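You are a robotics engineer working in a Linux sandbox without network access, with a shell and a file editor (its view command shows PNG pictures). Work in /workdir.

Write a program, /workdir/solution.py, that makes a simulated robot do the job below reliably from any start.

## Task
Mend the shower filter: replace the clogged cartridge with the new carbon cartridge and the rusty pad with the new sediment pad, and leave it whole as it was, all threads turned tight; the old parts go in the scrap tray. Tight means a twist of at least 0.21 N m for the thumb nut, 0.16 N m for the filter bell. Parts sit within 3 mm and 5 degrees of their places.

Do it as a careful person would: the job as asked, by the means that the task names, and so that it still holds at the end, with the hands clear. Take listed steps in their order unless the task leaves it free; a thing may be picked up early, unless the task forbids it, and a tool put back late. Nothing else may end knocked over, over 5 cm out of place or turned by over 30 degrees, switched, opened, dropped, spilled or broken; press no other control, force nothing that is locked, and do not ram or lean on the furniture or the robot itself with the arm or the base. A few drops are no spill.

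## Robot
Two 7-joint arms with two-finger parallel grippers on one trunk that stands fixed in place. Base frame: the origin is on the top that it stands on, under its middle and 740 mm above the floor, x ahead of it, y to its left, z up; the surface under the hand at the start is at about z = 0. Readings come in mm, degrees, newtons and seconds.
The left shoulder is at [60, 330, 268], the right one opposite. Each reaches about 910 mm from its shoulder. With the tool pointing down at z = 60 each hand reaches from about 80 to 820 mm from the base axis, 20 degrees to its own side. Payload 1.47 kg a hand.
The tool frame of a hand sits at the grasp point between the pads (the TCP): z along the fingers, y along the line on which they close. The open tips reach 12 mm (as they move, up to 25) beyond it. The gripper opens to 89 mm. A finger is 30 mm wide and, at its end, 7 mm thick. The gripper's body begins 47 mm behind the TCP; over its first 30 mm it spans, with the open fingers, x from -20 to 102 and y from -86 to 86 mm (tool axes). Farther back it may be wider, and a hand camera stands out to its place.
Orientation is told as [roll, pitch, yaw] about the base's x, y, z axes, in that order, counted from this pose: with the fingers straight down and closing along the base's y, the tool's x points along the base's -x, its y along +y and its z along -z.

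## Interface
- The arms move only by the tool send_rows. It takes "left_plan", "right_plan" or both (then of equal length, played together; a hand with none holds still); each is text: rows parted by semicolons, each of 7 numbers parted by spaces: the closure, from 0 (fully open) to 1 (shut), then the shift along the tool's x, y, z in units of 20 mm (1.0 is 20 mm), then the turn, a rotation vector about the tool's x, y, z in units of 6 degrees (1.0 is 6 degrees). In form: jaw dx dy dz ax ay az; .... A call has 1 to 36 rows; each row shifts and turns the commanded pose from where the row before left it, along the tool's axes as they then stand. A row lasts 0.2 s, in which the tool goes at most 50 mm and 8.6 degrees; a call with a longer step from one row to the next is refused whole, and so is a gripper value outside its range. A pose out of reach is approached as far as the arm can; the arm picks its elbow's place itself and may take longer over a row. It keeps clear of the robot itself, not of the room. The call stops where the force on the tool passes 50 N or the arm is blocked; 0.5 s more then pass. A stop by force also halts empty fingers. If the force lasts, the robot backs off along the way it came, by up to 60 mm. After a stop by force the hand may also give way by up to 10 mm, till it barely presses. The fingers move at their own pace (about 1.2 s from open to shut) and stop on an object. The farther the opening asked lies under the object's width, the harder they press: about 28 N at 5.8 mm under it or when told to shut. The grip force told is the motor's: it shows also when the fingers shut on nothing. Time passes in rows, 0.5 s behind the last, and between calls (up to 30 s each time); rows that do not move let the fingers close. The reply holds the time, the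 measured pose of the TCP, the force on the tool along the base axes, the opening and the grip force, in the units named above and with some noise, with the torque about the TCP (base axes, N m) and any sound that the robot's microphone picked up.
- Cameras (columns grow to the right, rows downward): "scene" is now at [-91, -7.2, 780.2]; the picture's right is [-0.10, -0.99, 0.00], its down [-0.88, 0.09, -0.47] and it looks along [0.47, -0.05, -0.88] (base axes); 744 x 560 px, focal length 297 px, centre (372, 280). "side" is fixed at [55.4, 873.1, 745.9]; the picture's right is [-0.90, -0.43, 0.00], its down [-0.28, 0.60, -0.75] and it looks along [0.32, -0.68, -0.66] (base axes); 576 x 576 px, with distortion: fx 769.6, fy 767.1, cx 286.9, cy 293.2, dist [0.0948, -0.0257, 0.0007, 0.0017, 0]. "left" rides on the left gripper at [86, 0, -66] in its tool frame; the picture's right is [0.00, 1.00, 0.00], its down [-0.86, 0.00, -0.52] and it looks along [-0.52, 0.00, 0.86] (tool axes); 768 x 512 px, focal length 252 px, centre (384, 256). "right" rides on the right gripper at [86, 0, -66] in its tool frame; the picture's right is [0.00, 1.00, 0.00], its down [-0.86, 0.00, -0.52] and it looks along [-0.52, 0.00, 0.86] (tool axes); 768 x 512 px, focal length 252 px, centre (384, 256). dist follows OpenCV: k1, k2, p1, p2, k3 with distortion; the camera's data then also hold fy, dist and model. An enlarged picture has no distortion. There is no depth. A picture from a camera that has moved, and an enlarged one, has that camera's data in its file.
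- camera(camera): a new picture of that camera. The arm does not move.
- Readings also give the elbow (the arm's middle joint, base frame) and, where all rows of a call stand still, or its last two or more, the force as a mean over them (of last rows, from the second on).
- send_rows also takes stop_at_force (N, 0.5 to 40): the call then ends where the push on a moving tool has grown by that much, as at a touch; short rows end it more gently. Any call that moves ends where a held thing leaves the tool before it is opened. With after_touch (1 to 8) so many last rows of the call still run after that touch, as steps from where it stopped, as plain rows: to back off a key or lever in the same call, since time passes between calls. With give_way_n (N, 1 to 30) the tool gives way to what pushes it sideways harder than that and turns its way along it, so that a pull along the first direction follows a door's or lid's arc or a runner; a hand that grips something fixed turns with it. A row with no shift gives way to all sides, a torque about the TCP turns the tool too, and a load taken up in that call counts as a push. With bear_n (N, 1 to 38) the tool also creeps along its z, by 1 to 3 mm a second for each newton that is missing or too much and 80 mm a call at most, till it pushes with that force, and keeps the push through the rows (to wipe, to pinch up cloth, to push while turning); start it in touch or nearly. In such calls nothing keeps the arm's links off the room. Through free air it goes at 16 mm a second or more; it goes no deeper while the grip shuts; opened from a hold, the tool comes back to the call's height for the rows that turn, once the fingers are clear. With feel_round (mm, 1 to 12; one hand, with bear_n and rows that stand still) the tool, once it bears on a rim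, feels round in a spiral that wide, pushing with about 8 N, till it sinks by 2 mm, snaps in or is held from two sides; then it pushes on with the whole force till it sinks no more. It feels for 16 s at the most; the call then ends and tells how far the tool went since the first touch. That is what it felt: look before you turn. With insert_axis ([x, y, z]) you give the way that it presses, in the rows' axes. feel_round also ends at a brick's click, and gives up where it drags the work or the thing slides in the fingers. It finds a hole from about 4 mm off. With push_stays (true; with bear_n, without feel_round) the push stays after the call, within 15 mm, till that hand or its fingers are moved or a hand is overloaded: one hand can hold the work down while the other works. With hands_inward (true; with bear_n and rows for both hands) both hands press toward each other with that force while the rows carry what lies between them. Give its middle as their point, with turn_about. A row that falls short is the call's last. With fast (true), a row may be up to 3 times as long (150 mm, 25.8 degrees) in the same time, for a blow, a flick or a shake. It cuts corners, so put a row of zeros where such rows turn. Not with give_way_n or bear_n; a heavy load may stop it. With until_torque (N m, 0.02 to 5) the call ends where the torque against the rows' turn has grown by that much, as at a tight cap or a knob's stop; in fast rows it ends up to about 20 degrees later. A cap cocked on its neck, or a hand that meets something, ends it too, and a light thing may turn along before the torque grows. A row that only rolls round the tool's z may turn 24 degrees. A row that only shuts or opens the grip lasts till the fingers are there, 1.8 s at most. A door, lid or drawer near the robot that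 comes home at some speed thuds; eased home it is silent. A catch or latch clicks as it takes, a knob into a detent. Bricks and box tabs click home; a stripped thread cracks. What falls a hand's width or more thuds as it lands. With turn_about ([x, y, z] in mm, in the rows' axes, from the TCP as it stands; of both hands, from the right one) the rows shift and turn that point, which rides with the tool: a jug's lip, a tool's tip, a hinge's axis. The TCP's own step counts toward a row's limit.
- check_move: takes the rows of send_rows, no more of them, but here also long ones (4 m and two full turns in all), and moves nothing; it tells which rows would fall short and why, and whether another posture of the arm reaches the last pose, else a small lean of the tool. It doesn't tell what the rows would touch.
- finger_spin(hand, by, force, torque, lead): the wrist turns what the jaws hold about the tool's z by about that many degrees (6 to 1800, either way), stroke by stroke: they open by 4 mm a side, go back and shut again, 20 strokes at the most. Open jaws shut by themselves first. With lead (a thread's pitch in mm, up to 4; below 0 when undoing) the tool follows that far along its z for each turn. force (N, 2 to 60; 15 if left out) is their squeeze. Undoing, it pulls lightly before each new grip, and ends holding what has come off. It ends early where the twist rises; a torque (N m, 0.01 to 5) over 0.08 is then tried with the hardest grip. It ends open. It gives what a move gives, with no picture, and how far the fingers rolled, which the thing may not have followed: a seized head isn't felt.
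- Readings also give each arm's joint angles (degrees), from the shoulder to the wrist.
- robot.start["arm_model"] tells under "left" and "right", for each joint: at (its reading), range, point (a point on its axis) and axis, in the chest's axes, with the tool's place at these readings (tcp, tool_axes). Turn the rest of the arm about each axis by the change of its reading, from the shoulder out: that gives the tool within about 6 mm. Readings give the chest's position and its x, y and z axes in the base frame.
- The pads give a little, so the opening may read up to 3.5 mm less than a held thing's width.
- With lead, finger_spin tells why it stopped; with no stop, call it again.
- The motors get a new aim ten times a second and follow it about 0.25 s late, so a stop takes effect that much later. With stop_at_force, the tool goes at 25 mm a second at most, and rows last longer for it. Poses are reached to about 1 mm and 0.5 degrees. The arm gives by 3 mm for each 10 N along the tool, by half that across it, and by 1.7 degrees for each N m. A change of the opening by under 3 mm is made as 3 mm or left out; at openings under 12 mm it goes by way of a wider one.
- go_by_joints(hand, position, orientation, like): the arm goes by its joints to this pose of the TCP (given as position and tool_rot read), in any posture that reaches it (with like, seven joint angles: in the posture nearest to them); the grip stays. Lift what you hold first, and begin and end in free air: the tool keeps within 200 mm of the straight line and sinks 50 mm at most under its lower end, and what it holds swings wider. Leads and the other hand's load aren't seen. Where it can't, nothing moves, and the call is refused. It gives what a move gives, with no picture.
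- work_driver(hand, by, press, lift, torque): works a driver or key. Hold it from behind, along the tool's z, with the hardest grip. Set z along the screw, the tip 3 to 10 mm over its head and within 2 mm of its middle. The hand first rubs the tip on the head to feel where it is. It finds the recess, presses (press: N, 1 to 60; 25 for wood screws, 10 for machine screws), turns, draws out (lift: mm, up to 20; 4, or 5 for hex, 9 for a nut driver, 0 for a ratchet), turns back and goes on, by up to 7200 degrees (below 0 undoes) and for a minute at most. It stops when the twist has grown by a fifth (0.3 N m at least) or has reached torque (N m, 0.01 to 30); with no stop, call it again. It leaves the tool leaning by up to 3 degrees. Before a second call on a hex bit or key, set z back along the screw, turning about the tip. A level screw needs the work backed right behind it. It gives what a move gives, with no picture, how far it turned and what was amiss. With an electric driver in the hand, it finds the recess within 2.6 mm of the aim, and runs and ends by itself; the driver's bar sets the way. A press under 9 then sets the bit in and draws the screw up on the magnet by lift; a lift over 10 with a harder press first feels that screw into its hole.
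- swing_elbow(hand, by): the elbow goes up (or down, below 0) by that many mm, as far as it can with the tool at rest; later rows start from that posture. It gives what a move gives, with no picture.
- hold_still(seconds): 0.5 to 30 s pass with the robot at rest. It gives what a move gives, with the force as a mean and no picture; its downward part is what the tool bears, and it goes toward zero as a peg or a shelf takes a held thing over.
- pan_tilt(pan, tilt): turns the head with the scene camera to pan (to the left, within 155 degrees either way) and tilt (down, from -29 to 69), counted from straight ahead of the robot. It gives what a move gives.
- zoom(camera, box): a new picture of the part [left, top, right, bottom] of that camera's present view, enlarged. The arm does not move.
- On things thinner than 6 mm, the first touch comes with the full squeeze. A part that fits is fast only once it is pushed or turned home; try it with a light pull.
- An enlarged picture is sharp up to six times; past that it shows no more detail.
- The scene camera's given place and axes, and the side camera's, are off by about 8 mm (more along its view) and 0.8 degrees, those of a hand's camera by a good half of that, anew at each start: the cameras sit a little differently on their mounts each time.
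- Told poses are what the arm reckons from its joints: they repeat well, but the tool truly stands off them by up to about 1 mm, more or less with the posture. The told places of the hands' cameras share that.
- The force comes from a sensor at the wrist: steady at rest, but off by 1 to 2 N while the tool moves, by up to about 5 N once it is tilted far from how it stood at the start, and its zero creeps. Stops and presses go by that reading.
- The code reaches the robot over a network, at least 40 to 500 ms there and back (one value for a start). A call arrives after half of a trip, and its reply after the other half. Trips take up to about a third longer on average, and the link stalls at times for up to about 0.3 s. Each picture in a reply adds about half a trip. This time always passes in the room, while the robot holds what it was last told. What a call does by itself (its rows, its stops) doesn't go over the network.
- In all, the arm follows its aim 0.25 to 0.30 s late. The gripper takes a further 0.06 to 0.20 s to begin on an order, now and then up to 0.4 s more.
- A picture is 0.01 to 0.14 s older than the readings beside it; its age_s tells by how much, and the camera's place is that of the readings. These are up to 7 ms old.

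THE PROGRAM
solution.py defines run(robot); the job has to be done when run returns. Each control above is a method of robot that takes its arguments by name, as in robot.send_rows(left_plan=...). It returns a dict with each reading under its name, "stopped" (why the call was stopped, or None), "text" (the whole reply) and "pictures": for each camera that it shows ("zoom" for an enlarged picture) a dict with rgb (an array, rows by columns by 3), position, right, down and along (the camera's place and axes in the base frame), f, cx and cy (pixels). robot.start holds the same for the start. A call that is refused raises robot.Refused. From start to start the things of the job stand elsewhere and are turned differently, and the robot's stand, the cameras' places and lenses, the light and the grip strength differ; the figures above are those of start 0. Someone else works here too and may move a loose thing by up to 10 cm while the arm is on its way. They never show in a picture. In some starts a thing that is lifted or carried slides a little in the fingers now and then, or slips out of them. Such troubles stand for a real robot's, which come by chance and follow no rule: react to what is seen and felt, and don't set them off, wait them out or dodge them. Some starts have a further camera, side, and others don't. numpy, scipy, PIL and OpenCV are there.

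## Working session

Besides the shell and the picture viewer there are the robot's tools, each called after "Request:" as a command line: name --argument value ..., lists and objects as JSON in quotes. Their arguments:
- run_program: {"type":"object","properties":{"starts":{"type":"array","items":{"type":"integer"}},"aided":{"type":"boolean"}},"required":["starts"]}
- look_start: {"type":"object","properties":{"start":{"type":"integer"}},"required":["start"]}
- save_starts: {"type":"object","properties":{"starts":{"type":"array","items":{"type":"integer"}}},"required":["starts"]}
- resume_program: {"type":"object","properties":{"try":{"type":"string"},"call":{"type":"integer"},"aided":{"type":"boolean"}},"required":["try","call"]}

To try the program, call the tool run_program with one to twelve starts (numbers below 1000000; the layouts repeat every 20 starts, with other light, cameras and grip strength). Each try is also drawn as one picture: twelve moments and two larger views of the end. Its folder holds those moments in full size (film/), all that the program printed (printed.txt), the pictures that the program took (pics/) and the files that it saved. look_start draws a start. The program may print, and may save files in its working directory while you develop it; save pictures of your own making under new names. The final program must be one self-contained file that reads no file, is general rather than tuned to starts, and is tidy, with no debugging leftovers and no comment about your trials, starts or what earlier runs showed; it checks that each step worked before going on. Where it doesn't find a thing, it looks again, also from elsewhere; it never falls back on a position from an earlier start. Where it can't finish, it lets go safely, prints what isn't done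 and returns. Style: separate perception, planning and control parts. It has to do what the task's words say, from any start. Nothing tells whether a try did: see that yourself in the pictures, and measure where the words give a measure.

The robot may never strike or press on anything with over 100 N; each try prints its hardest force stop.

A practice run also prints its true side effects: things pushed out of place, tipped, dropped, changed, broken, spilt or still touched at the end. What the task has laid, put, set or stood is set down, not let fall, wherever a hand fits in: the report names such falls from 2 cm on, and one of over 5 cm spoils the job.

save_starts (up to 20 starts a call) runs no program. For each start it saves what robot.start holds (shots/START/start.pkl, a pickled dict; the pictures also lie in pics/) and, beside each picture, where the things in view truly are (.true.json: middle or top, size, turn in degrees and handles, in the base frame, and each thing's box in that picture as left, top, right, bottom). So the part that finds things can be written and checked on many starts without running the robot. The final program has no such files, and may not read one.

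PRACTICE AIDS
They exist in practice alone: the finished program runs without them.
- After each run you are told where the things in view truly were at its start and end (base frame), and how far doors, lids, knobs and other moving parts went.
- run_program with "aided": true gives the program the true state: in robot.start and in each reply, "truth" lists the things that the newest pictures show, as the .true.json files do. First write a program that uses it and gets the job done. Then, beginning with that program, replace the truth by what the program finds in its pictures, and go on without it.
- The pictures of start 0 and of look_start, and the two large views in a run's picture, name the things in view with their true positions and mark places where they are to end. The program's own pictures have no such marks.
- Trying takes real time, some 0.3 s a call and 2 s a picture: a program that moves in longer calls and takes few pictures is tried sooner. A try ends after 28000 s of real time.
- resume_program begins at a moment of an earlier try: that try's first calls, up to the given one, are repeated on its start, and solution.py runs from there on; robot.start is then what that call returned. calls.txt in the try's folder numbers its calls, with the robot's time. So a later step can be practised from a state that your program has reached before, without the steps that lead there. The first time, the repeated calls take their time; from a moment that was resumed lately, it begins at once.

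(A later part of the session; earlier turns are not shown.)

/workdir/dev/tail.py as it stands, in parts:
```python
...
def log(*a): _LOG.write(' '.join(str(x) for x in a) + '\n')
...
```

Request:
run_program --starts '[105,106,108,109,110,111,112,113,114,115,116,117]' --aided true

```text
start 105: the program ran to its end; ended at 834 s after 562 calls; force stops 0; side effects: none; picture: runs/014_start105/film.png
truly, at the start (base frame, mm): filter head middle [251.0, 65.0, 64.0], turned -115.0 degrees; new carbon cartridge middle [232.0, 337.0, 26.0], turned -101.0 degrees; mineral ring middle [251.0, 65.0, 96.0], turned -115.0 degrees; new sediment pad middle [238.0, 215.0, 14.0], turned 119.0 degrees; thumb nut middle [251.0, 65.0, 123.0], turned -115.0 degrees; filter bell middle [251.0, 65.0, 102.0], turned -115.0 degrees; clogged cartridge middle [251.0, 65.0, 67.0], turned -115.0 degrees; rusty pad middle [251.0, 65.0, 110.0], turned -115.0 degrees; scrap top [282.0, -156.0, 4.0], turned -86.0 degrees; shower filter leaflet middle [515.0, 310.0, 133.0], turned -92.0 degrees; spares board middle [284.0, 260.0, 4.0], turned -97.0 degrees; yellow t-shirt middle [470.0, -46.0, 28.0], its own corners (two of the hem, then the upper outer ends) [[407.0, -28.0, 2.0], [436.0, -115.0, 2.0], [466.0, -142.0, 1.0], [426.0, 36.0, 1.0]], the middle of its top edge [570.0, -67.0, 2.0], 20% lying open; scrap tray middle [282.0, -156.0, 15.0], turned -86.0 degrees
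truly, at the end (base frame, mm): filter head middle [250.0, 66.0, 64.0], turned -126.0 degrees; new carbon cartridge middle [251.0, 65.0, 67.0], turned -175.0 degrees; mineral ring middle [250.0, 66.0, 96.0], turned -127.0 degrees; new sediment pad middle [250.0, 66.0, 110.0], turned 83.0 degrees; thumb nut middle [250.0, 66.0, 123.0], turned 168.0 degrees; filter bell middle [250.0, 66.0, 102.0], turned -47.0 degrees; clogged cartridge middle [277.0, -122.0, 25.0], turned -131.0 degrees; rusty pad middle [283.0, -190.0, 10.0], turned -173.0 degrees; scrap top [282.0, -156.0, 4.0], turned -86.0 degrees; scrap tray middle [282.0, -156.0, 15.0], turned -86.0 degrees
Trouble: the filter bell is not where it was expected.
The filter is mended and the old parts are in the scrap tray.

start 106: the program ran to its end; ended at 1002 s after 607 calls; force stops 0; side effects: none; picture: runs/014_start106/film.png
truly, at the start (base frame, mm): filter head middle [227.0, 20.0, 64.0], turned -76.0 degrees; new carbon cartridge middle [285.0, 270.0, 29.0], turned -166.0 degrees; mineral ring middle [227.0, 20.0, 96.0], turned -76.0 degrees; new sediment pad middle [315.0, 184.0, 14.0], turned 147.0 degrees; filter bell middle [227.0, 20.0, 102.0], turned -76.0 degrees; clogged cartridge middle [227.0, 20.0, 67.0], turned -76.0 degrees; rusty pad middle [227.0, 20.0, 110.0], turned -76.0 degrees; scrap top [280.0, -193.0, 4.0], turned -73.0 degrees; spares board middle [295.0, 192.0, 4.0], turned -86.0 degrees; shower filter leaflet middle [484.0, 327.0, 133.0], turned -94.0 degrees; yellow t-shirt middle [470.0, -96.0, 28.0], its own corners (two of the hem, then the upper outer ends) [[407.0, -78.0, 2.0], [436.0, -165.0, 2.0], [466.0, -192.0, 1.0], [426.0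, -14.0, 1.0]], the middle of its top edge [570.0, -117.0, 2.0], 20% lying open; scrap tray middle [280.0, -193.0, 15.0], turned -73.0 degrees; folded blue t-shirt middle [467.0, -425.0, 31.0], turned -89.0 degrees; folded blue t-shirt middle [477.0, -420.0, 10.0], turned -91.0 degrees
truly, at the end (base frame, mm): filter head middle [225.0, 20.0, 64.0], turned -87.0 degrees; new carbon cartridge middle [225.0, 21.0, 67.0], turned 145.0 degrees; mineral ring middle [226.0, 21.0, 96.0], turned -89.0 degrees; new sediment pad middle [226.0, 20.0, 110.0], turned 121.0 degrees; thumb nut middle [225.0, 20.0, 123.0], turned -37.0 degrees; filter bell middle [225.0, 20.0, 102.0], turned -69.0 degrees; clogged cartridge middle [272.0, -161.0, 25.0], turned -97.0 degrees; rusty pad middle [289.0, -226.0, 10.0], turned -80.0 degrees; scrap top [280.0, -193.0, 4.0], turned -73.0 degrees; scrap tray middle [280.0, -193.0, 15.0], turned -73.0 degrees; spares board middle [295.0, 192.0, 4.0], turned -86.0 degrees
Trouble: the thumb nut is not where it was expected.
The filter is mended and the old parts are in the scrap tray.

start 108: the program ran to its end; ended at 910 s after 592 calls; force stops 0; side effects: none; picture: runs/014_start108/film.png
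truly, at the start (base frame, mm): filter head middle [180.0, -46.0, 64.0], turned -126.0 degrees; new carbon cartridge middle [332.0, 227.0, 21.0], turned 13.0 degrees; mineral ring middle [180.0, -46.0, 96.0], turned -126.0 degrees; new sediment pad middle [293.0, 54.0, 14.0], turned 173.0 degrees; thumb nut middle [180.0, -46.0, 123.0], turned -126.0 degrees; filter bell middle [180.0, -46.0, 102.0], turned -126.0 degrees; clogged cartridge middle [180.0, -46.0, 67.0], turned -126.0 degrees; rusty pad middle [180.0, -46.0, 110.0], turned -126.0 degrees; scrap top [297.0, -234.0, 4.0], turned -84.0 degrees; folded blue t-shirt middle [467.0, -475.0, 31.0], turned -89.0 degrees; scrap tray middle [297.0, -234.0, 15.0], turned -84.0 degrees; folded blue t-shirt middle [477.0, -471.0, 10.0], turned -91.0 degrees; yellow t-shirt middle [470.0, -146.0, 28.0], its own corners (two of the hem, then the upper outer ends) [[407.0, -128.0, 2.0], [436.0, -215.0, 2.0], [466.0, -242.0, 1.0], [426.0, -64.0, 1.0]], the middle of its top edge [570.0, -167.0, 2.0], 20% lying open; shower filter leaflet middle [514.0, 275.0, 133.0], turned -91.0 degrees; spares board middle [267.0, 133.0, 4.0], turned -82.0 degrees; iron heat dial middle [820.0, -175.0, 218.0], turned to 0.0 degrees (shut 0.0, open 270.0)
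truly, at the end (base frame, mm): filter head middle [181.0, -45.0, 64.0], turned -135.0 degrees; new carbon cartridge middle [181.0, -45.0, 67.0], turned -41.0 degrees; mineral ring middle [180.0, -45.0, 96.0], turned -160.0 degrees; new sediment pad middle [181.0, -45.0, 110.0], turned 140.0 degrees; thumb nut middle [181.0, -45.0, 123.0], turned 106.0 degrees; filter bell middle [181.0, -45.0, 102.0], turned 147.0 degrees; clogged cartridge middle [294.0, -200.0, 25.0], turned -123.0 degrees; rusty pad middle [301.0, -269.0, 10.0], turned -104.0 degrees; scrap top [297.0, -234.0, 4.0], turned -84.0 degrees; spares board middle [267.0, 133.0, 4.0], turned -82.0 degrees
truly, parts that move: iron heat dial turns from 0 (shut) to 270 (open) degrees: 0 at the start, 0 to 0 on the way, 0 at the end
Trouble: the mineral ring did not end on the filter.
The filter is mended and the old parts are in the scrap tray.

start 109: the program ran to its end; ended at 905 s after 574 calls; force stops 0; side effects: none; picture: runs/014_start109/film.png
truly, at the start (base frame, mm): filter head middle [230.0, 128.0, 64.0], turned -101.0 degrees; new carbon cartridge middle [256.0, 328.0, 29.0], turned 29.0 degrees; mineral ring middle [230.0, 128.0, 96.0], turned -101.0 degrees; new sediment pad middle [334.0, 214.0, 13.0], turned 102.0 degrees; thumb nut middle [230.0, 128.0, 123.0], turned -101.0 degrees; filter bell middle [230.0, 128.0, 102.0], turned -101.0 degrees; clogged cartridge middle [230.0, 128.0, 67.0], turned -101.0 degrees; rusty pad middle [230.0, 128.0, 110.0], turned -101.0 degrees; scrap top [288.0, -79.0, 4.0], turned -102.0 degrees; shower filter leaflet middle [497.0, 330.0, 133.0], turned -88.0 degrees; yellow t-shirt middle [470.0, 4.0, 28.0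], its own corners (two of the hem, then the upper outer ends) [[407.0, 22.0, 2.0], [436.0, -65.0, 2.0], [466.0, -92.0, 1.0], [426.0, 86.0, 1.0]], the middle of its top edge [570.0, -17.0, 2.0], 20% lying open; spares board middle [290.0, 295.0, 4.0], turned -90.0 degrees; scrap tray middle [288.0, -79.0, 15.0], turned -102.0 degrees; iron heat dial middle [820.0, -25.0, 218.0], turned to 0.0 degrees (shut 0.0, open 270.0); iron middle [820.0, -40.0, 215.0], turned 90.0 degrees
truly, at the end (base frame, mm): filter head middle [229.0, 126.0, 64.0], turned -98.0 degrees; new carbon cartridge middle [229.0, 125.0, 67.0], turned -23.0 degrees; mineral ring middle [228.0, 126.0, 96.0], turned -81.0 degrees; new sediment pad middle [229.0, 126.0, 110.0], turned 69.0 degrees; thumb nut middle [229.0, 126.0, 123.0], turned 169.0 degrees; filter bell middle [229.0, 126.0, 102.0], turned -180.0 degrees; clogged cartridge middle [295.0, -46.0, 25.0], turned -128.0 degrees; rusty pad middle [280.0, -113.0, 10.0], turned -148.0 degrees; scrap top [288.0, -79.0, 4.0], turned -102.0 degrees; scrap tray middle [288.0, -79.0, 15.0], turned -102.0 degrees; yellow t-shirt middle [470.0, 4.0, 28.0], its own corners (two of the hem, then the upper outer ends) [[407.0, 22.0, 2.0], [436.0, -65.0, 2.0], [466.0, -92.0, 1.0], [426.0, 86.0, 1.0]], the middle of its top edge [570.0, -17.0, 2.0], 20% lying open
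truly, parts that move: iron heat dial turns from 0 (shut) to 270 (open) degrees: 0 at the start, 0 to 0 on the way, 0 at the end
The filter is mended and the old parts are in the scrap tray.

start 110: the program ran to its end; ended at 828 s after 563 calls; force stops 0; side effects: none; picture: runs/014_start110/film.png
truly, at the start (base frame, mm): filter head middle [165.0, -15.0, 64.0], turned -65.0 degrees; new carbon cartridge middle [252.0, 279.0, 29.0], turned -113.0 degrees; mineral ring middle [165.0, -15.0, 96.0], turned -65.0 degrees; new sediment pad middle [299.0, 184.0, 13.0], turned 112.0 degrees; thumb nut middle [165.0, -15.0, 123.0], turned -65.0 degrees; filter bell middle [165.0, -15.0, 102.0], turned -65.0 degrees; clogged cartridge middle [165.0, -15.0, 67.0], turned -65.0 degrees; rusty pad middle [165.0, -15.0, 110.0], turned -65.0 degrees; scrap top [239.0, -189.0, 4.0], turned -86.0 degrees; yellow t-shirt middle [420.0, -96.0, 28.0], its own corners (two of the hem, then the upper outer ends) [[357.0, -78.0, 2.0], [386.0, -165.0, 2.0], [416.0, -192.0, 1.0], [376.0, -14.0, 1.0]], the middle of its top edge [520.0, -117.0, 2.0], 20% lying open; shower filter leaflet middle [446.0, 330.0, 133.0], turned -89.0 degrees; spares board middle [248.0, 196.0, 4.0], turned -86.0 degrees; folded blue t-shirt middle [417.0, -425.0, 31.0], turned -89.0 degrees; folded blue t-shirt middle [427.0, -420.0, 10.0], turned -91.0 degrees; scrap tray middle [239.0, -189.0, 15.0], turned -86.0 degrees; iron heat dial middle [770.0, -125.0, 218.0], turned to 0.0 degrees (shut 0.0, open 270.0)
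truly, at the end (base frame, mm): filter head middle [161.0, -15.0, 64.0], turned -80.0 degrees; new carbon cartridge middle [162.0, -15.0, 67.0], turned 167.0 degrees; mineral ring middle [161.0, -15.0, 96.0], turned -78.0 degrees; new sediment pad middle [161.0, -15.0, 110.0], turned 154.0 degrees; thumb nut middle [161.0, -15.0, 123.0], turned 3.0 degrees; filter bell middle [161.0, -15.0, 102.0], turned -130.0 degrees; clogged cartridge middle [237.0, -155.0, 25.0], turned -59.0 degrees; rusty pad middle [243.0, -221.0, 10.0], turned -80.0 degrees; scrap top [239.0, -189.0, 4.0], turned -86.0 degrees; yellow t-shirt middle [420.0, -96.0, 28.0], its own corners (two of the hem, then the upper outer ends) [[357.0, -78.0, 2.0], [386.0, -165.0, 2.0], [416.0, -192.0, 1.0], [376.0, -14.0, 1.0]], the middle of its top edge [520.0, -117.0, 2.0], 20% lying open; scrap tray middle [239.0, -189.0, 15.0], turned -86.0 degrees; spares board middle [248.0, 196.0, 4.0], turned -86.0 degrees
truly, parts that move: iron heat dial turns from 0 (shut) to 270 (open) degrees: 0 at the start, 0 to 0 on the way, 0 at the end
The filter is mended and the old parts are in the scrap tray.

start 111: the program ran to its end; ended at 894 s after 574 calls; force stops 0; side effects: none; picture: runs/014_start111/film.png
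truly, at the start (base frame, mm): filter head middle [179.0, 179.0, 64.0], turned -116.0 degrees; new carbon cartridge middle [240.0, 452.0, 29.0], turned 90.0 degrees; mineral ring middle [179.0, 179.0, 96.0], turned -116.0 degrees; new sediment pad middle [321.0, 321.0, 11.0], turned 162.0 degrees; thumb nut middle [179.0, 179.0, 123.0], turned -116.0 degrees; filter bell middle [179.0, 179.0, 102.0], turned -116.0 degrees; clogged cartridge middle [179.0, 179.0, 67.0], turned -116.0 degrees; rusty pad middle [179.0, 179.0, 110.0], turned -116.0 degrees; scrap top [296.0, 8.0, 4.0], turned -89.0 degrees; shower filter leaflet middle [501.0, 540.0, 133.0], turned -90.0 degrees; yellow t-shirt middle [470.0, 104.0, 28.0], its own corners (two of the hem, then the upper outer ends) [[407.0, 122.0, 2.0], [436.0, 35.0, 2.0], [466.0, 8.0, 1.0], [426.0, 186.0, 1.0]], the middle of its top edge [570.0, 83.0, 2.0], 20% lying open; scrap tray middle [296.0, 8.0, 15.0], turned -89.0 degrees; spares board middle [263.0, 391.0, 4.0], turned -89.0 degrees; folded blue t-shirt middle [467.0, -225.0, 31.0], turned -89.0 degrees; folded blue t-shirt middle [477.0, -220.0, 10.0], turned -91.0 degrees; iron heat dial middle [820.0, 75.0, 218.0], turned to 0.0 degrees (shut 0.0, open 270.0)
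truly, at the end (base frame, mm): filter head middle [177.0, 181.0, 64.0], turned -123.0 degrees; new carbon cartridge middle [178.0, 180.0, 67.0], turned -10.0 degrees; mineral ring middle [177.0, 180.0, 96.0], turned -111.0 degrees; new sediment pad middle [177.0, 182.0, 110.0], turned 105.0 degrees; thumb nut middle [177.0, 181.0, 123.0], turned 64.0 degrees; filter bell middle [177.0, 181.0, 102.0], turned 169.0 degrees; clogged cartridge middle [295.0, 42.0, 25.0], turned -125.0 degrees; rusty pad middle [295.0, -26.0, 10.0], turned -114.0 degrees; scrap top [296.0, 8.0, 4.0], turned -89.0 degrees; scrap tray middle [296.0, 8.0, 15.0], turned -89.0 degrees
truly, parts that move: iron heat dial turns from 0 (shut) to 270 (open) degrees: 0 at the start, 0 to 0 on the way, 0 at the end
The filter is mended and the old parts are in the scrap tray.

start 112: the program ran to its end; ended at 903 s after 591 calls; force stops 0; side effects: none; picture: runs/014_start112/film.png
truly, at the start (base frame, mm): filter head middle [161.0, -35.0, 64.0], turned -76.0 degrees; new carbon cartridge middle [167.0, 240.0, 27.0], turned 35.0 degrees; mineral ring middle [161.0, -35.0, 96.0], turned -76.0 degrees; new sediment pad middle [213.0, 104.0, 14.0], turned -130.0 degrees; thumb nut middle [161.0, -35.0, 123.0], turned -76.0 degrees; filter bell middle [161.0, -35.0, 102.0], turned -76.0 degrees; clogged cartridge middle [161.0, -35.0, 67.0], turned -76.0 degrees; rusty pad middle [161.0, -35.0, 110.0], turned -76.0 degrees; scrap top [184.0, -208.0, 4.0], turned -98.0 degrees; iron heat dial middle [720.0, -175.0, 218.0], turned to 0.0 degrees (shut 0.0, open 270.0); iron middle [720.0, -190.0, 215.0], turned 90.0 degrees; ironing board middle [720.0,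 -500.0, -301.0], turned 90.0 degrees; creased napkin middle [718.0, -598.0, 140.0], its own corners [[874.0, -758.0, 140.0], [868.0, -455.0, 141.0], [581.0, -449.0, 141.0], [587.0, -752.0, 140.0]], 100% lying open; folded blue t-shirt middle [367.0, -475.0, 31.0], turned -89.0 degrees; yellow t-shirt middle [370.0, -146.0, 28.0], its own corners (two of the hem, then the upper outer ends) [[307.0, -128.0, 2.0], [336.0, -215.0, 2.0], [366.0, -242.0, 1.0], [326.0, -64.0, 1.0]], the middle of its top edge [470.0, -167.0, 2.0], 20% lying open; folded blue t-shirt middle [377.0, -471.0, 10.0], turned -91.0 degrees
truly, at the end (base frame, mm): filter head middle [163.0, -35.0, 64.0], turned -76.0 degrees; new carbon cartridge middle [163.0, -35.0, 67.0], turned -6.0 degrees; mineral ring middle [163.0, -35.0, 96.0], turned -97.0 degrees; new sediment pad middle [162.0, -35.0, 110.0], turned -154.0 degrees; thumb nut middle [163.0, -35.0, 123.0], turned -177.0 degrees; filter bell middle [163.0, -35.0, 102.0], turned -174.0 degrees; clogged cartridge middle [190.0, -168.0, 25.0], turned -72.0 degrees; rusty pad middle [181.0, -237.0, 10.0], turned -110.0 degrees; scrap top [184.0, -208.0, 4.0], turned -98.0 degrees; spares board middle [190.0, 147.0, 4.0], turned -89.0 degrees; yellow t-shirt middle [370.0, -146.0, 28.0], its own corners (two of the hem, then the upper outer ends) [[307.0, -128.0, 2.0], [336.0, -215.0, 2.0], [366.0, -242.0, 1.0], [326.0, -64.0, 1.0]], the middle of its top edge [470.0, -167.0, 2.0], 20% lying open; folded blue t-shirt middle [367.0, -475.0, 31.0], turned -89.0 degrees; scrap tray middle [184.0, -208.0, 15.0], turned -98.0 degrees
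truly, parts that move: iron heat dial turns from 0 (shut) to 270 (open) degrees: 0 at the start, 0 to 0 on the way, 0 at the end; pink mailer front wall turns from 90 (shut) to 0 (open) degrees: 0 at the start, 0 to 0 on the way, 0 at the end; pink mailer left outer wall turns from 90 (shut) to 0 (open) degrees: -0 at the start, -0 to -0 on the way, -0 at the end; pink mailer left wall top turns from 90 (shut) to 0 (open) degrees: 0 at the start, 0 to 0 on the way, 0 at the end; pink mailer left inner wall turns from 90 (shut) to 0 (open) degrees: 0 at the start, 0 to 0 on the way, 0 at the end
Trouble: the new carbon cartridge is not where it was expected.
The filter is mended and the old parts are in the scrap tray.

start 113: the program ran to its end; ended at 1046 s after 777 calls; force stops 0; side effects: none; picture: runs/014_start113/film.png
truly, at the start (base frame, mm): filter head middle [131.0, 68.0, 64.0], turned -86.0 degrees; new carbon cartridge middle [246.0, 341.0, 26.0], turned 136.0 degrees; mineral ring middle [131.0, 68.0, 96.0], turned -86.0 degrees; new sediment pad middle [140.0, 193.0, 13.0], turned -19.0 degrees; thumb nut middle [131.0, 68.0, 123.0], turned -86.0 degrees; filter bell middle [131.0, 68.0, 102.0], turned -86.0 degrees; clogged cartridge middle [131.0, 68.0, 67.0], turned -86.0 degrees; rusty pad middle [131.0, 68.0, 110.0], turned -86.0 degrees; scrap top [189.0, -124.0, 4.0], turned -105.0 degrees; shower filter leaflet middle [410.0, 349.0, 133.0], turned -88.0 degrees; yellow t-shirt middle [370.0, -46.0, 28.0], its own corners (two of the hem, then the upper outer ends) [[307.0, -28.0, 2.0], [336.0, -115.0, 2.0], [366.0, -142.0, 1.0], [326.0, 36.0, 1.0]], the middle of its top edge [470.0, -67.0, 2.0], 20%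 lying open; spares board middle [190.0, 245.0, 4.0], turned -90.0 degrees; iron heat dial middle [720.0, -75.0, 218.0], turned to 0.0 degrees (shut 0.0, open 270.0); iron middle [720.0, -90.0, 215.0], turned 90.0 degrees; scrap tray middle [189.0, -124.0, 15.0], turned -105.0 degrees; folded blue t-shirt middle [367.0, -375.0, 31.0], turned -89.0 degrees
truly, at the end (base frame, mm): filter head middle [133.0, 67.0, 64.0], turned -87.0 degrees; new carbon cartridge middle [133.0, 68.0, 67.0], turned 71.0 degrees; mineral ring middle [133.0, 68.0, 96.0], turned -28.0 degrees; new sediment pad middle [133.0, 67.0, 110.0], turned -28.0 degrees; thumb nut middle [133.0, 67.0, 123.0], turned 127.0 degrees; filter bell middle [133.0, 67.0, 102.0], turned -149.0 degrees; clogged cartridge middle [198.0, -91.0, 25.0], turned -126.0 degrees; rusty pad middle [180.0, -160.0, 10.0], turned -86.0 degrees; scrap top [189.0, -124.0, 4.0], turned -105.0 degrees; yellow t-shirt middle [370.0, -46.0, 28.0], its own corners (two of the hem, then the upper outer ends) [[307.0, -28.0, 2.0], [336.0, -115.0, 2.0], [366.0, -142.0, 1.0], [326.0, 36.0, 1.0]], the middle of its top edge [470.0, -67.0, 2.0], 20% lying open; scrap tray middle [189.0, -124.0, 15.0], turned -105.0 degrees
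truly, parts that move: iron heat dial turns from 0 (shut) to 270 (open) degrees: 0 at the start, 0 to 0 on the way, 0 at the end
Trouble: the new carbon cartridge caught on its way down.
Trouble: the arm fell short.
Trouble: the right arm cannot reach the new sediment pad.
Trouble: the filter bell caught on its way down.
The filter is mended and the old parts are in the scrap tray.

start 114: the program ran to its end; ended at 869 s after 561 calls; force stops 0; side effects: none; picture: runs/014_start114/film.png
truly, at the start (base frame, mm): filter head middle [238.0, 82.0, 64.0], turned -83.0 degrees; new carbon cartridge middle [323.0, 370.0, 26.0], turned 175.0 degrees; mineral ring middle [238.0, 82.0, 96.0], turned -83.0 degrees; new sediment pad middle [313.0, 259.0, 14.0], turned 68.0 degrees; thumb nut middle [238.0, 82.0, 123.0], turned -83.0 degrees; filter bell middle [238.0, 82.0, 102.0], turned -83.0 degrees; clogged cartridge middle [238.0, 82.0, 67.0], turned -83.0 degrees; rusty pad middle [238.0, 82.0, 110.0], turned -83.0 degrees; scrap top [300.0, -95.0, 4.0], turned -92.0 degrees; yellow t-shirt middle [470.0, 4.0, 28.0], its own corners (two of the hem, then the upper outer ends) [[407.0, 22.0, 2.0], [436.0, -65.0, 2.0], [466.0, -92.0, 1.0], [426.0, 86.0, 1.0]], the middle of its top edge [570.0, -17.0, 2.0], 20% lying open; scrap tray middle [300.0, -95.0, 15.0], turned -92.0 degrees; spares board middle [285.0, 275.0, 4.0], turned -99.0 degrees; folded blue t-shirt middle [467.0, -325.0, 31.0], turned -89.0 degrees; shower filter leaflet middle [508.0, 432.0, 133.0], turned -89.0 degrees; folded blue t-shirt middle [477.0, -320.0, 10.0], turned -91.0 degrees; iron heat dial middle [820.0, -25.0, 218.0], turned to 0.0 degrees (shut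 0.0, open 270.0)
truly, at the end (base frame, mm): filter head middle [239.0, 81.0, 64.0], turned -79.0 degrees; new carbon cartridge middle [239.0, 80.0, 67.0], turned 111.0 degrees; mineral ring middle [239.0, 81.0, 96.0], turned -82.0 degrees; new sediment pad middle [238.0, 81.0, 110.0], turned 24.0 degrees; thumb nut middle [239.0, 81.0, 123.0], turned 159.0 degrees; filter bell middle [239.0, 81.0, 102.0], turned -160.0 degrees; clogged cartridge middle [303.0, -62.0, 25.0], turned -96.0 degrees; rusty pad middle [299.0, -131.0, 10.0], turned -101.0 degrees; scrap top [300.0, -95.0, 4.0], turned -92.0 degrees; scrap tray middle [300.0, -95.0, 15.0], turned -92.0 degrees; yellow t-shirt middle [470.0, 4.0, 28.0], its own corners (two of the hem, then the upper outer ends) [[407.0, 22.0, 2.0], [436.0, -65.0, 2.0], [466.0, -92.0, 1.0], [426.0, 86.0, 1.0]], the middle of its top edge [570.0, -17.0, 2.0], 20% lying open
truly, parts that move: iron heat dial turns from 0 (shut) to 270 (open) degrees: 0 at the start, 0 to 0 on the way, 0 at the end
The filter is mended and the old parts are in the scrap tray.

start 115: the program ran to its end; ended at 831 s after 551 calls; force stops 0; side effects: none; picture: runs/014_start115/film.png
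truly, at the start (base frame, mm): filter head middle [178.0, -25.0, 64.0], turned -101.0 degrees; new carbon cartridge middle [263.0, 129.0, 29.0], turned -102.0 degrees; mineral ring middle [178.0, -25.0, 96.0], turned -101.0 degrees; new sediment pad middle [347.0, 93.0, 12.0], turned 82.0 degrees; filter bell middle [178.0, -25.0, 102.0], turned -101.0 degrees; clogged cartridge middle [178.0, -25.0, 67.0], turned -101.0 degrees; rusty pad middle [178.0, -25.0, 110.0], turned -101.0 degrees; scrap top [284.0, -193.0, 4.0], turned -85.0 degrees; yellow t-shirt middle [470.0, -146.0, 28.0], its own corners (two of the hem, then the upper outer ends) [[407.0, -128.0, 2.0], [436.0, -215.0, 2.0], [466.0, -242.0, 1.0], [426.0, -64.0, 1.0]], the middle of its top edge [570.0, -167.0, 2.0], 20% lying open; shower filter leaflet middle [497.0, 274.0, 133.0], turned -87.0 degrees; scrap tray middle [284.0, -193.0, 15.0], turned -85.0 degrees; spares board middle [292.0, 158.0, 4.0], turned -88.0 degrees; folded blue t-shirt middle [467.0, -475.0, 31.0], turned -89.0 degrees; folded blue t-shirt middle [477.0, -470.0, 10.0], turned -91.0 degrees; iron heat dial middle [820.0, -175.0, 218.0], turned to 0.0 degrees (shut 0.0, open 270.0); iron middle [820.0, -190.0, 215.0], turned 90.0 degrees
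truly, at the end (base frame, mm): filter head middle [182.0, -21.0, 64.0], turned -107.0 degrees; new carbon cartridge middle [183.0, -21.0, 67.0], turned -125.0 degrees; mineral ring middle [183.0, -21.0, 96.0], turned -106.0 degrees; new sediment pad middle [182.0, -22.0, 110.0], turned 139.0 degrees; thumb nut middle [182.0, -21.0, 123.0], turned 101.0 degrees; filter bell middle [182.0, -21.0, 102.0], turned -141.0 degrees; clogged cartridge middle [281.0, -159.0, 25.0], turned -103.0 degrees; rusty pad middle [286.0, -229.0, 10.0], turned -123.0 degrees; scrap top [284.0, -193.0, 4.0], turned -85.0 degrees; spares board middle [292.0, 158.0, 4.0], turned -88.0 degrees; scrap tray middle [284.0, -193.0, 15.0], turned -85.0 degrees
truly, parts that move: iron heat dial turns from 0 (shut) to 270 (open) degrees: 0 at the start, 0 to 0 on the way, 0 at the end
The filter is mended and the old parts are in the scrap tray.

start 116: the program ran to its end; ended at 989 s after 557 calls; force stops 0; side effects: none; picture: runs/014_start116/film.png
truly, at the start (base frame, mm): filter head middle [229.0, 85.0, 64.0], turned -68.0 degrees; new carbon cartridge middle [229.0, 335.0, 26.0], turned -51.0 degrees; mineral ring middle [229.0, 85.0, 96.0], turned -68.0 degrees; new sediment pad middle [270.0, 219.0, 14.0], turned -143.0 degrees; thumb nut middle [229.0, 85.0, 123.0], turned -68.0 degrees; filter bell middle [229.0, 85.0, 102.0], turned -68.0 degrees; clogged cartridge middle [229.0, 85.0, 67.0], turned -68.0 degrees; rusty pad middle [229.0, 85.0, 110.0], turned -68.0 degrees; scrap top [280.0, -88.0, 4.0], turned -91.0 degrees; shower filter leaflet middle [490.0, 404.0, 133.0], turned -96.0 degrees; spares board middle [281.0, 294.0,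 4.0], turned -101.0 degrees; yellow t-shirt middle [470.0, 4.0, 28.0], its own corners (two of the hem, then the upper outer ends) [[407.0, 22.0, 2.0], [436.0, -65.0, 2.0], [466.0, -92.0, 1.0], [426.0, 86.0, 1.0]], the middle of its top edge [570.0, -17.0, 2.0], 20% lying open; scrap tray middle [280.0, -88.0, 15.0], turned -91.0 degrees; folded blue t-shirt middle [467.0, -325.0, 31.0], turned -89.0 degrees; folded blue t-shirt middle [477.0, -321.0, 10.0], turned -91.0 degrees
truly, at the end (base frame, mm): filter head middle [231.0, 84.0, 64.0], turned -77.0 degrees; new carbon cartridge middle [231.0, 83.0, 67.0], turned -123.0 degrees; mineral ring middle [231.0, 83.0, 96.0], turned -72.0 degrees; new sediment pad middle [230.0, 84.0, 110.0], turned -174.0 degrees; thumb nut middle [231.0, 84.0, 123.0], turned 133.0 degrees; filter bell middle [231.0, 84.0, 102.0], turned -106.0 degrees; clogged cartridge middle [281.0, -55.0, 25.0], turned -79.0 degrees; rusty pad middle [280.0, -123.0, 10.0], turned -87.0 degrees; scrap top [280.0, -88.0, 4.0], turned -91.0 degrees; scrap tray middle [280.0, -88.0, 15.0], turned -91.0 degrees; yellow t-shirt middle [470.0, 4.0, 28.0], its own corners (two of the hem, then the upper outer ends) [[407.0, 22.0, 2.0], [436.0, -65.0, 2.0], [466.0, -92.0, 1.0], [426.0, 86.0, 1.0]], the middle of its top edge [570.0, -17.0, 2.0], 20% lying open
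truly, parts that move: pink mailer right inner wall turns from 90 (shut) to 0 (open) degrees: 0 at the start, 0 to 0 on the way, 0 at the end; pink mailer right wall top turns from 90 (shut) to 0 (open) degrees: 0 at the start, 0 to 0 on the way, 0 at the end; pink mailer right outer wall turns from 90 (shut) to 0 (open) degrees: -0 at the start, -0 to -0 on the way, -0 at the end; pink mailer right front ear turns from 90 (shut) to 0 (open) degrees: -0 at the start, -0 to -0 on the way, -0 at the end
The filter is mended and the old parts are in the scrap tray.

start 117: the program ran to its end; ended at 859 s after 560 calls; force stops 0; side effects: none; picture: runs/014_start117/film.png
truly, at the start (base frame, mm): filter head middle [178.0, 7.0, 64.0], turned -116.0 degrees; new carbon cartridge middle [181.0, 260.0, 26.0], turned 81.0 degrees; mineral ring middle [178.0, 7.0, 96.0], turned -116.0 degrees; new sediment pad middle [207.0, 130.0, 14.0], turned 27.0 degrees; thumb nut middle [178.0, 7.0, 123.0], turned -116.0 degrees; filter bell middle [178.0, 7.0, 102.0], turned -116.0 degrees; clogged cartridge middle [178.0, 7.0, 67.0], turned -116.0 degrees; rusty pad middle [178.0, 7.0, 110.0], turned -116.0 degrees; scrap top [241.0, -181.0, 4.0], turned -95.0 degrees; shower filter leaflet middle [450.0, 308.0, 133.0], turned -88.0 degrees; yellow t-shirt middle [420.0, -96.0, 28.0], its own corners (two of the hem, then the upper outer ends) [[357.0, -78.0, 2.0], [386.0, -165.0, 2.0], [416.0, -192.0, 1.0], [376.0, -14.0, 1.0]], the middle of its top edge [520.0, -117.0, 2.0], 20% lying open; spares board middle [240.0, 195.0, 4.0], turned -90.0 degrees; scrap tray middle [241.0, -181.0, 15.0], turned -95.0 degrees; folded blue t-shirt middle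 [417.0, -425.0, 31.0], turned -89.0 degrees; folded blue t-shirt middle [427.0, -420.0, 10.0], turned -91.0 degrees; iron heat dial middle [770.0, -125.0, 218.0], turned to 0.0 degrees (shut 0.0, open 270.0)
truly, at the end (base frame, mm): filter head middle [180.0, 8.0, 64.0], turned -123.0 degrees; new carbon cartridge middle [180.0, 8.0, 67.0], turned 39.0 degrees; mineral ring middle [180.0, 8.0, 96.0], turned -103.0 degrees; new sediment pad middle [181.0, 8.0, 110.0], turned 5.0 degrees; thumb nut middle [180.0, 8.0, 123.0], turned 136.0 degrees; filter bell middle [180.0, 8.0, 102.0], turned -123.0 degrees; clogged cartridge middle [246.0, -147.0, 25.0], turned -162.0 degrees; rusty pad middle [237.0, -215.0, 10.0], turned -162.0 degrees; scrap top [241.0, -181.0, 4.0], turned -95.0 degrees; scrap tray middle [241.0, -181.0, 15.0], turned -95.0 degrees; yellow t-shirt middle [420.0, -96.0, 28.0], its own corners (two of the hem, then the upper outer ends) [[357.0, -78.0, 2.0], [386.0, -165.0, 2.0], [416.0, -192.0, 1.0], [376.0, -14.0, 1.0]], the middle of its top edge [520.0, -117.0, 2.0], 20% lying open; spares board middle [240.0, 195.0, 4.0], turned -90.0 degrees
truly, parts that move: iron heat dial turns from 0 (shut) to 270 (open) degrees: 0 at the start, 0 to 0 on the way, 0 at the end
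The filter is mended and the old parts are in the scrap tray.
```

```bash
cd /workdir && cat > dev/trouble.sh <<'E'
#!/bin/bash
# usage: trouble.sh N_BEFORE folder...
n=$1; shift
for d in "$@"; do grep -q Trouble $d/log.txt || continue; echo "#### $d"; grep -v "settle\| check " $d/log.txt | grep -B$n "Trouble" | sed -E 's/ (j7=[-0-9]+)//; s/stopped in row/row/; s/: the force on the tool.*//; s/ [0-9.]+s$//' | cut -c1-170; done
E
chmod +x dev/trouble.sh; dev/trouble.sh 5 runs/014_start1{05,06,08,12}; dev/trouble.sh 7 runs/014_start113
```

```text
#### runs/014_start105
==== filter bell -> on the filter (call 464)
467 fetch/open t=699.8 l p=[249.3,66.8,187.5] r=[-0.4,0.0,144.7] F=[0.2,0.0,-0.4] Tz=0.02 w=50.0  
468 fetch/travel/move t=701.5 l p=[100.2,130.2,185.1] r=[0.1,0.3,110.4] F=[-0.3,0.6,-0.8] Tz=0.01 w=50.0  
470 zoom fetch/look_at/measure/zoom
   PART filter bell NONE sup 0.15 foot [65.8,152.0,9.0] freez 9.0 freetilt 13.8 tilt 13.8 col [0.03,-0.07,-0.36] err [-22.6,68.7,6.6] Ttilt 0 Tyaw 118.0
PRINT Trouble: the filter bell is not where it was expected.
#### runs/014_start106
380 fetch/travel/move t=584.6 l p=[225.1,21.4,177.2] r=[-0.1,-0.4,115.3] F=[-0.2,-0.9,-0.7] Tz=0.0 w=45.5  
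381 fetch/travel/move t=586.2 l p=[129.9,-60.5,177.2] r=[0.0,0.1,95.0] F=[-0.2,-0.9,-0.8] Tz=0.0 w=45.5  
382 fetch/travel/feel_to t=591.2 l p=[130.6,-59.2,72.7] r=[0.0,0.1,95.1] F=[-0.3,-0.9,-0.6] Tz=0.01 w=45.5  
386 zoom fetch/look_at/measure/zoom
   PART thumb nut NONE sup 0.01 foot [119.0,-68.1,0.1] freez 0.1 freetilt 14.0 tilt 14.0 col [0.06,-0.12,-0.63] err [-12.7,-8.2,-0.1] Ttilt 0 Tyaw 58.0 (old)
PRINT Trouble: the thumb nut is not where it was expected.
#### runs/014_start108
334 fit/release/open t=501.7 l p=[179.8,-44.7,113.0] r=[0.2,-0.1,100.0] F=[-0.2,-0.1,0.0] Tz=0.0 w=67.0  
335 fit/release/move t=502.8 l p=[180.0,-44.5,158.1] r=[0.2,0.2,100.0] F=[-0.2,-0.2,-0.6] Tz=0.0 w=67.0  
336 fit/release t=503.7 l p=[179.9,-44.6,157.6] r=[0.2,0.1,100.0] F=[-0.2,-0.2,-0.5] Tz=-0.01 w=67.0  
337 zoom fit/release/look_at/measure/zoom
   PART mineral ring ok sup 0.93 foot [179.8,-45.1,88.4] freez 88.4 freetilt 3.0 tilt 3.0 col [-0.67,0.12,-0.15] err [0.5,0.2,0.3] Ttilt 0 Tyaw -147.0
PRINT Trouble: the mineral ring did not end on the filter.
#### runs/014_start112
284 fetch/travel/move t=419.7 l p=[190.5,-168.4,183.0] r=[-0.4,0.1,89.3] F=[-0.6,0.6,0.0] Tz=-0.01 w=67.2  
285 fetch/travel/move t=423.2 l p=[180.4,245.4,186.1] r=[11.5,-7.3,132.5] F=[-0.5,0.5,0.1] Tz=0.01 w=67.2  
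286 fetch/travel/feel_to t=427.6 l p=[179.7,247.1,94.3] r=[11.5,-7.4,132.3] F=[-0.3,0.3,-0.1] Tz=0.01 w=67.2  
289 zoom fetch/look_at/measure/zoom
   PART new carbon cartridge NONE sup 0.25 foot [153.8,251.1,6.3] freez 6.3 freetilt 16.4 tilt 16.4 col [-0.02,0.01,-0.12] err [-66.0,-68.3,5.5] Ttilt 0 Tyaw 38.0
PRINT Trouble: the new carbon cartridge is not where it was expected.
#### runs/014_start113
   HEAD ok sup 0.92 p [131.7,66.1,-0.2] top [131.4,66.2,127.8] yaw 97.0 tilt 0.13 err [0.6,-0.8,-0.2] Ttilt 0 Tyaw -83.0
330 zoom fit/carry/look_at_load/zoom
   PART new carbon cartridge ok sup 0.89 foot [143.2,105.4,154.1] freez 154.1 freetilt 0.2 tilt 0.3 col [-0.46,0.67,-1.3] err [0.1,0.3,-0.9] Ttilt 0 Tyaw 77.0
331 fit/move t=454.6 l p=[131.7,66.4,198.0] r=[0.3,0.5,75.3] F=[0.2,0.0,-0.8] Tz=-0.01 w=48.1  
332 fit/move t=455.5 l p=[130.6,66.7,180.5] r=[-0.1,0.2,75.3] F=[0.1,0.2,-0.4] Tz=0.0 w=48.1  
335 fit/lower/feel_to t=461.5 l p=[131.2,66.9,96.4] r=[-0.1,0.2,75.3] F=[0.1,0.0,-0.6] Tz=0.0 w=47.6  
336 fit/lower/feel_to t=462.9 l p=[131.4,67.1,95.5] r=[-0.1,0.2,75.3] F=[0.3,0.3,0.3] Tz=0.0 w=47.6 STOP row 4 (left hand)
PRINT Trouble: the new carbon cartridge caught on its way down.
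--
==== new sediment pad -> on the filter (call 400)
404 fetch/travel/move t=539.2 l p=[131.6,66.7,183.7] r=[-0.3,0.1,89.7] F=[0.4,-0.3,0.1] Tz=0.0 w=66.7  
405 fetch/travel/move t=541.4 l p=[131.4,182.9,183.1] r=[-12.0,2.4,137.0] F=[0.5,-0.2,-0.4] Tz=0.02 w=66.7  
406 fetch/travel/feel_to t=547.7 l p=[130.9,182.8,77.2] r=[-11.9,2.6,137.4] F=[0.4,0.1,0.0] Tz=0.02 w=66.7  
409 zoom fetch/look_at/measure/zoom
   PART new sediment pad ok sup 0.99 foot [140.7,193.2,6.5] freez 6.5 freetilt 16.7 tilt 16.7 col [-0.09,0.11,0.03] err [-1.0,0.2,-0.8] Ttilt 17 Tyaw -19.0
414 fetch/feel_to t=556.0 l p=[136.2,188.1,32.3] r=[-11.2,2.6,138.5] F=[0.3,0.1,-0.3] Tz=0.02 w=66.7  
PRINT Trouble: the arm fell short.
--
   PART rusty pad ok sup 1.00 foot [180.6,-160.9,3.5] freez 3.1 freetilt 0.8 tilt 0.0 col [0.27,-0.32,-0.13] err [0.6,-0.9,-0.5] Ttilt 0 Tyaw -86.0
472 zoom recover/survey/search_part/measure/zoom
   PART clogged cartridge ok sup 0.90 foot [207.2,-99.6,1.9] freez 1.9 freetilt 14.8 tilt 14.8 col [0.03,-0.09,-0.21] err [5.1,-5.1,-2.8] Ttilt 0 Tyaw -126.0
473 zoom recover/survey/search_part/measure/zoom
   PART new sediment pad ok sup 0.99 foot [142.4,191.7,7.0] freez 7.0 freetilt 16.9 tilt 16.9 col [-0.08,0.13,0.35] err [0.7,-1.2,-0.2] Ttilt 17 Tyaw -19.0
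   BOARD ok sup 0.94 p [190.8,244.2,-0.0] yaw -0.6 err [0.8,-0.8,-0.0] Ttilt 0 Tyaw -90.0 (old)
==== new sediment pad -> on the filter (call 473)
PRINT Trouble: the right arm cannot reach the new sediment pad.
--
686 zoom fit/carry/look_at_load/zoom
   PART filter bell ok sup 0.88 foot [121.8,115.0,152.4] freez 152.3 freetilt 0.8 tilt 0.1 col [-0.09,0.12,-0.35] err [-0.3,0.1,-1.1] Ttilt 0 Tyaw 72.0
687 fit/move t=902.8 l p=[133.2,66.7,291.9] r=[-0.2,0.1,100.0] F=[0.6,0.2,-0.9] Tz=0.02 w=33.6  
690 fit/roll_to/roll t=905.0 l p=[132.8,66.9,292.8] r=[-0.1,-0.2,-120.1] F=[0.4,0.1,-1.2] Tz=0.01 w=33.6  
694 fit/move t=908.9 l p=[132.5,67.5,276.5] r=[0.3,0.1,-120.0] F=[0.4,0.0,-1.1] Tz=0.02 w=33.6  
698 fit/lower/feel_to t=916.2 l p=[133.5,67.8,190.1] r=[0.1,0.3,-120.0] F=[0.5,0.6,-0.8] Tz=0.02 w=33.6  
699 fit/lower/feel_to t=917.6 l p=[133.5,67.5,187.2] r=[-0.1,0.5,-120.0] F=[0.5,0.4,0.2] Tz=0.02 w=33.6 STOP row 5 (left hand)
PRINT Trouble: the filter bell caught on its way down.
```

```bash
cd /workdir; F='s/ (j7=[-0-9]+)//; s/stopped in row/row/; s/: the force on the tool.*//; s/ [0-9.]+s$//'; awk '$1>=318 && $1<=365 || (/^   |PRINT|====/ && last>=318 && last<=365) {print} $1+0>0{last=$1}' runs/014_start113/log.txt | grep -v "settle\| check \|zoom" | sed -E "$F" | cut -c1-160
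```

```text
319 fetch/feel_to t=442.1 l p=[248.7,344.0,46.4] r=[13.3,0.8,133.9] F=[0.0,0.0,0.1] Tz=0.0 w=66.7  
321 fetch/grip t=445.1 l p=[249.7,344.2,47.5] r=[13.3,0.8,133.9] F=[0.2,-0.2,0.3] Tz=-0.02 w=48.1  
322 fetch/rise/move t=446.5 l p=[249.9,344.1,204.3] r=[13.3,0.8,133.9] F=[0.3,0.0,-0.6] Tz=-0.02 w=48.1  
324 fit/carry/travel/move t=449.2 l p=[143.1,105.9,205.0] r=[0.3,0.0,74.8] F=[0.0,-0.1,-0.4] Tz=-0.01 w=48.1  
325 fit/carry/travel/feel_to t=450.1 l p=[143.8,106.3,197.7] r=[0.4,0.2,74.8] F=[0.0,-0.2,-0.6] Tz=0.0 w=48.1  
   HEAD ok sup 0.92 p [131.7,66.1,-0.2] top [131.4,66.2,127.8] yaw 97.0 tilt 0.13 err [0.6,-0.8,-0.2] Ttilt 0 Tyaw -83.0
   PART new carbon cartridge ok sup 0.89 foot [143.2,105.4,154.1] freez 154.1 freetilt 0.2 tilt 0.3 col [-0.46,0.67,-1.3] err [0.1,0.3,-0.9] Ttilt 0 Tyaw 77.0
331 fit/move t=454.6 l p=[131.7,66.4,198.0] r=[0.3,0.5,75.3] F=[0.2,0.0,-0.8] Tz=-0.01 w=48.1  
332 fit/move t=455.5 l p=[130.6,66.7,180.5] r=[-0.1,0.2,75.3] F=[0.1,0.2,-0.4] Tz=0.0 w=48.1  
335 fit/lower/feel_to t=461.5 l p=[131.2,66.9,96.4] r=[-0.1,0.2,75.3] F=[0.1,0.0,-0.6] Tz=0.0 w=47.6  
336 fit/lower/feel_to t=462.9 l p=[131.4,67.1,95.5] r=[-0.1,0.2,75.3] F=[0.3,0.3,0.3] Tz=0.0 w=47.6 STOP row 4 (left hand)
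PRINT Trouble: the new carbon cartridge caught on its way down.
337 recover/get_clear/feel_to t=467.6 l p=[131.5,67.2,197.6] r=[-0.1,0.3,75.3] F=[0.2,-0.1,-0.9] Tz=0.0 w=47.6  
339 recover/survey/visit/travel/move t=470.2 l p=[220.8,-1.5,399.4] r=[0.1,0.3,-0.4] F=[0.3,0.0,-0.5] Tz=-0.01 w=47.6  
343 recover/survey/look t=474.1 l p=[219.9,0.6,400.6] r=[0.1,0.3,-0.3] F=[0.3,-0.1,-0.5] Tz=0.0 w=47.6  
344 camera recover/survey/look
   FINDHEAD ok sup 0.98 p [132.1,66.1,-2.7] yaw 97.1 err [1.1,-0.9,-2.7] Ttilt 0 Tyaw -83.0
   TRAY ok sup 1.00 p [190.5,-124.1,0.0] yaw 74.9 err [1.5,-0.1,0.0] Ttilt 0 Tyaw -105.0
   PART new sediment pad ok sup 0.99 foot [142.0,191.9,6.4] freez 6.4 freetilt 17.2 tilt 17.2 col [-0.1,0.13,0.27] err [0.2,-1.1,-0.8] Ttilt 17 Tyaw -19.0
   PART filter bell ok sup 0.91 foot [349.6,-220.0,0.5] freez 0.9 freetilt 0.1 tilt 0.0 col [-0.1,0.13,0.25] err [1.6,1.0,0.0] Ttilt 0 Tyaw 91.0
   PART thumb nut ok sup 0.99 foot [240.9,129.3,-2.3] freez -1.5 freetilt 1.7 tilt 0.0 col [-0.11,0.15,0.1] err [0.9,0.3,-2.3] Ttilt 0 Tyaw 23.0
   PART rusty pad ok sup 1.00 foot [182.4,-160.6,2.9] freez 2.6 freetilt 0.8 tilt 0.0 col [0.25,-0.31,-0.09] err [2.4,-0.6,-1.1] Ttilt 0 Tyaw -86.0
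   PART mineral ring ok sup 1.00 foot [219.1,429.3,-0.8] freez -0.7 freetilt 0.1 tilt 0.0 col [-0.64,0.12,-0.0] err [-0.9,-1.7,-0.8] Ttilt 0 Tyaw 75.0
   PART clogged cartridge ok sup 0.89 foot [204.4,-102.3,1.6] freez 1.6 freetilt 15.0 tilt 15.0 col [0.01,-0.08,-0.17] err [4.4,-6.2,-3.2] Ttilt 0 Tyaw -126.0
==== new carbon cartridge -> on the filter (call 351)
353 fit/carry/travel/move t=480.4 l p=[142.8,105.1,197.7] r=[-0.2,0.0,74.9] F=[0.2,0.0,-0.8] Tz=0.01 w=47.6  
   HEAD ok sup 0.94 p [131.7,66.9,-0.3] top [131.5,66.9,127.7] yaw 97.3 tilt 0.09 err [0.6,-0.1,-0.3] Ttilt 0 Tyaw -83.0
   PART new carbon cartridge ok sup 0.90 foot [143.0,105.4,148.4] freez 148.4 freetilt 0.1 tilt 0.1 col [-0.49,0.69,-1.41] err [0.0,0.5,-0.6] Ttilt 0 Tyaw 75.0
359 fit/move t=484.9 l p=[130.2,65.8,198.0] r=[-0.2,-0.1,74.5] F=[0.4,0.0,-0.6] Tz=0.0 w=47.6  
360 fit/move t=485.7 l p=[131.5,67.3,186.0] r=[0.2,0.3,75.1] F=[0.2,0.0,-0.5] Tz=0.0 w=47.6  
362 fit/lower/feel_to t=490.8 l p=[131.6,66.4,100.8] r=[0.2,0.2,75.5] F=[0.2,-0.1,-0.6] Tz=0.0 w=47.6  
363 fit/lower/feel_to t=492.1 l p=[131.6,66.2,98.2] r=[0.2,0.2,75.4] F=[-0.1,-0.2,0.2] Tz=0.0 w=47.6 STOP row 4 (left hand)
364 fit/release/open t=493.4 l p=[131.6,66.3,98.2] r=[0.3,0.1,75.4] F=[0.1,0.1,-0.1] Tz=0.0 w=66.7  
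365 fit/release/move t=494.4 l p=[131.8,66.5,143.6] r=[0.2,0.3,75.4] F=[0.4,-0.2,0.2] Tz=0.0 w=66.7  
```

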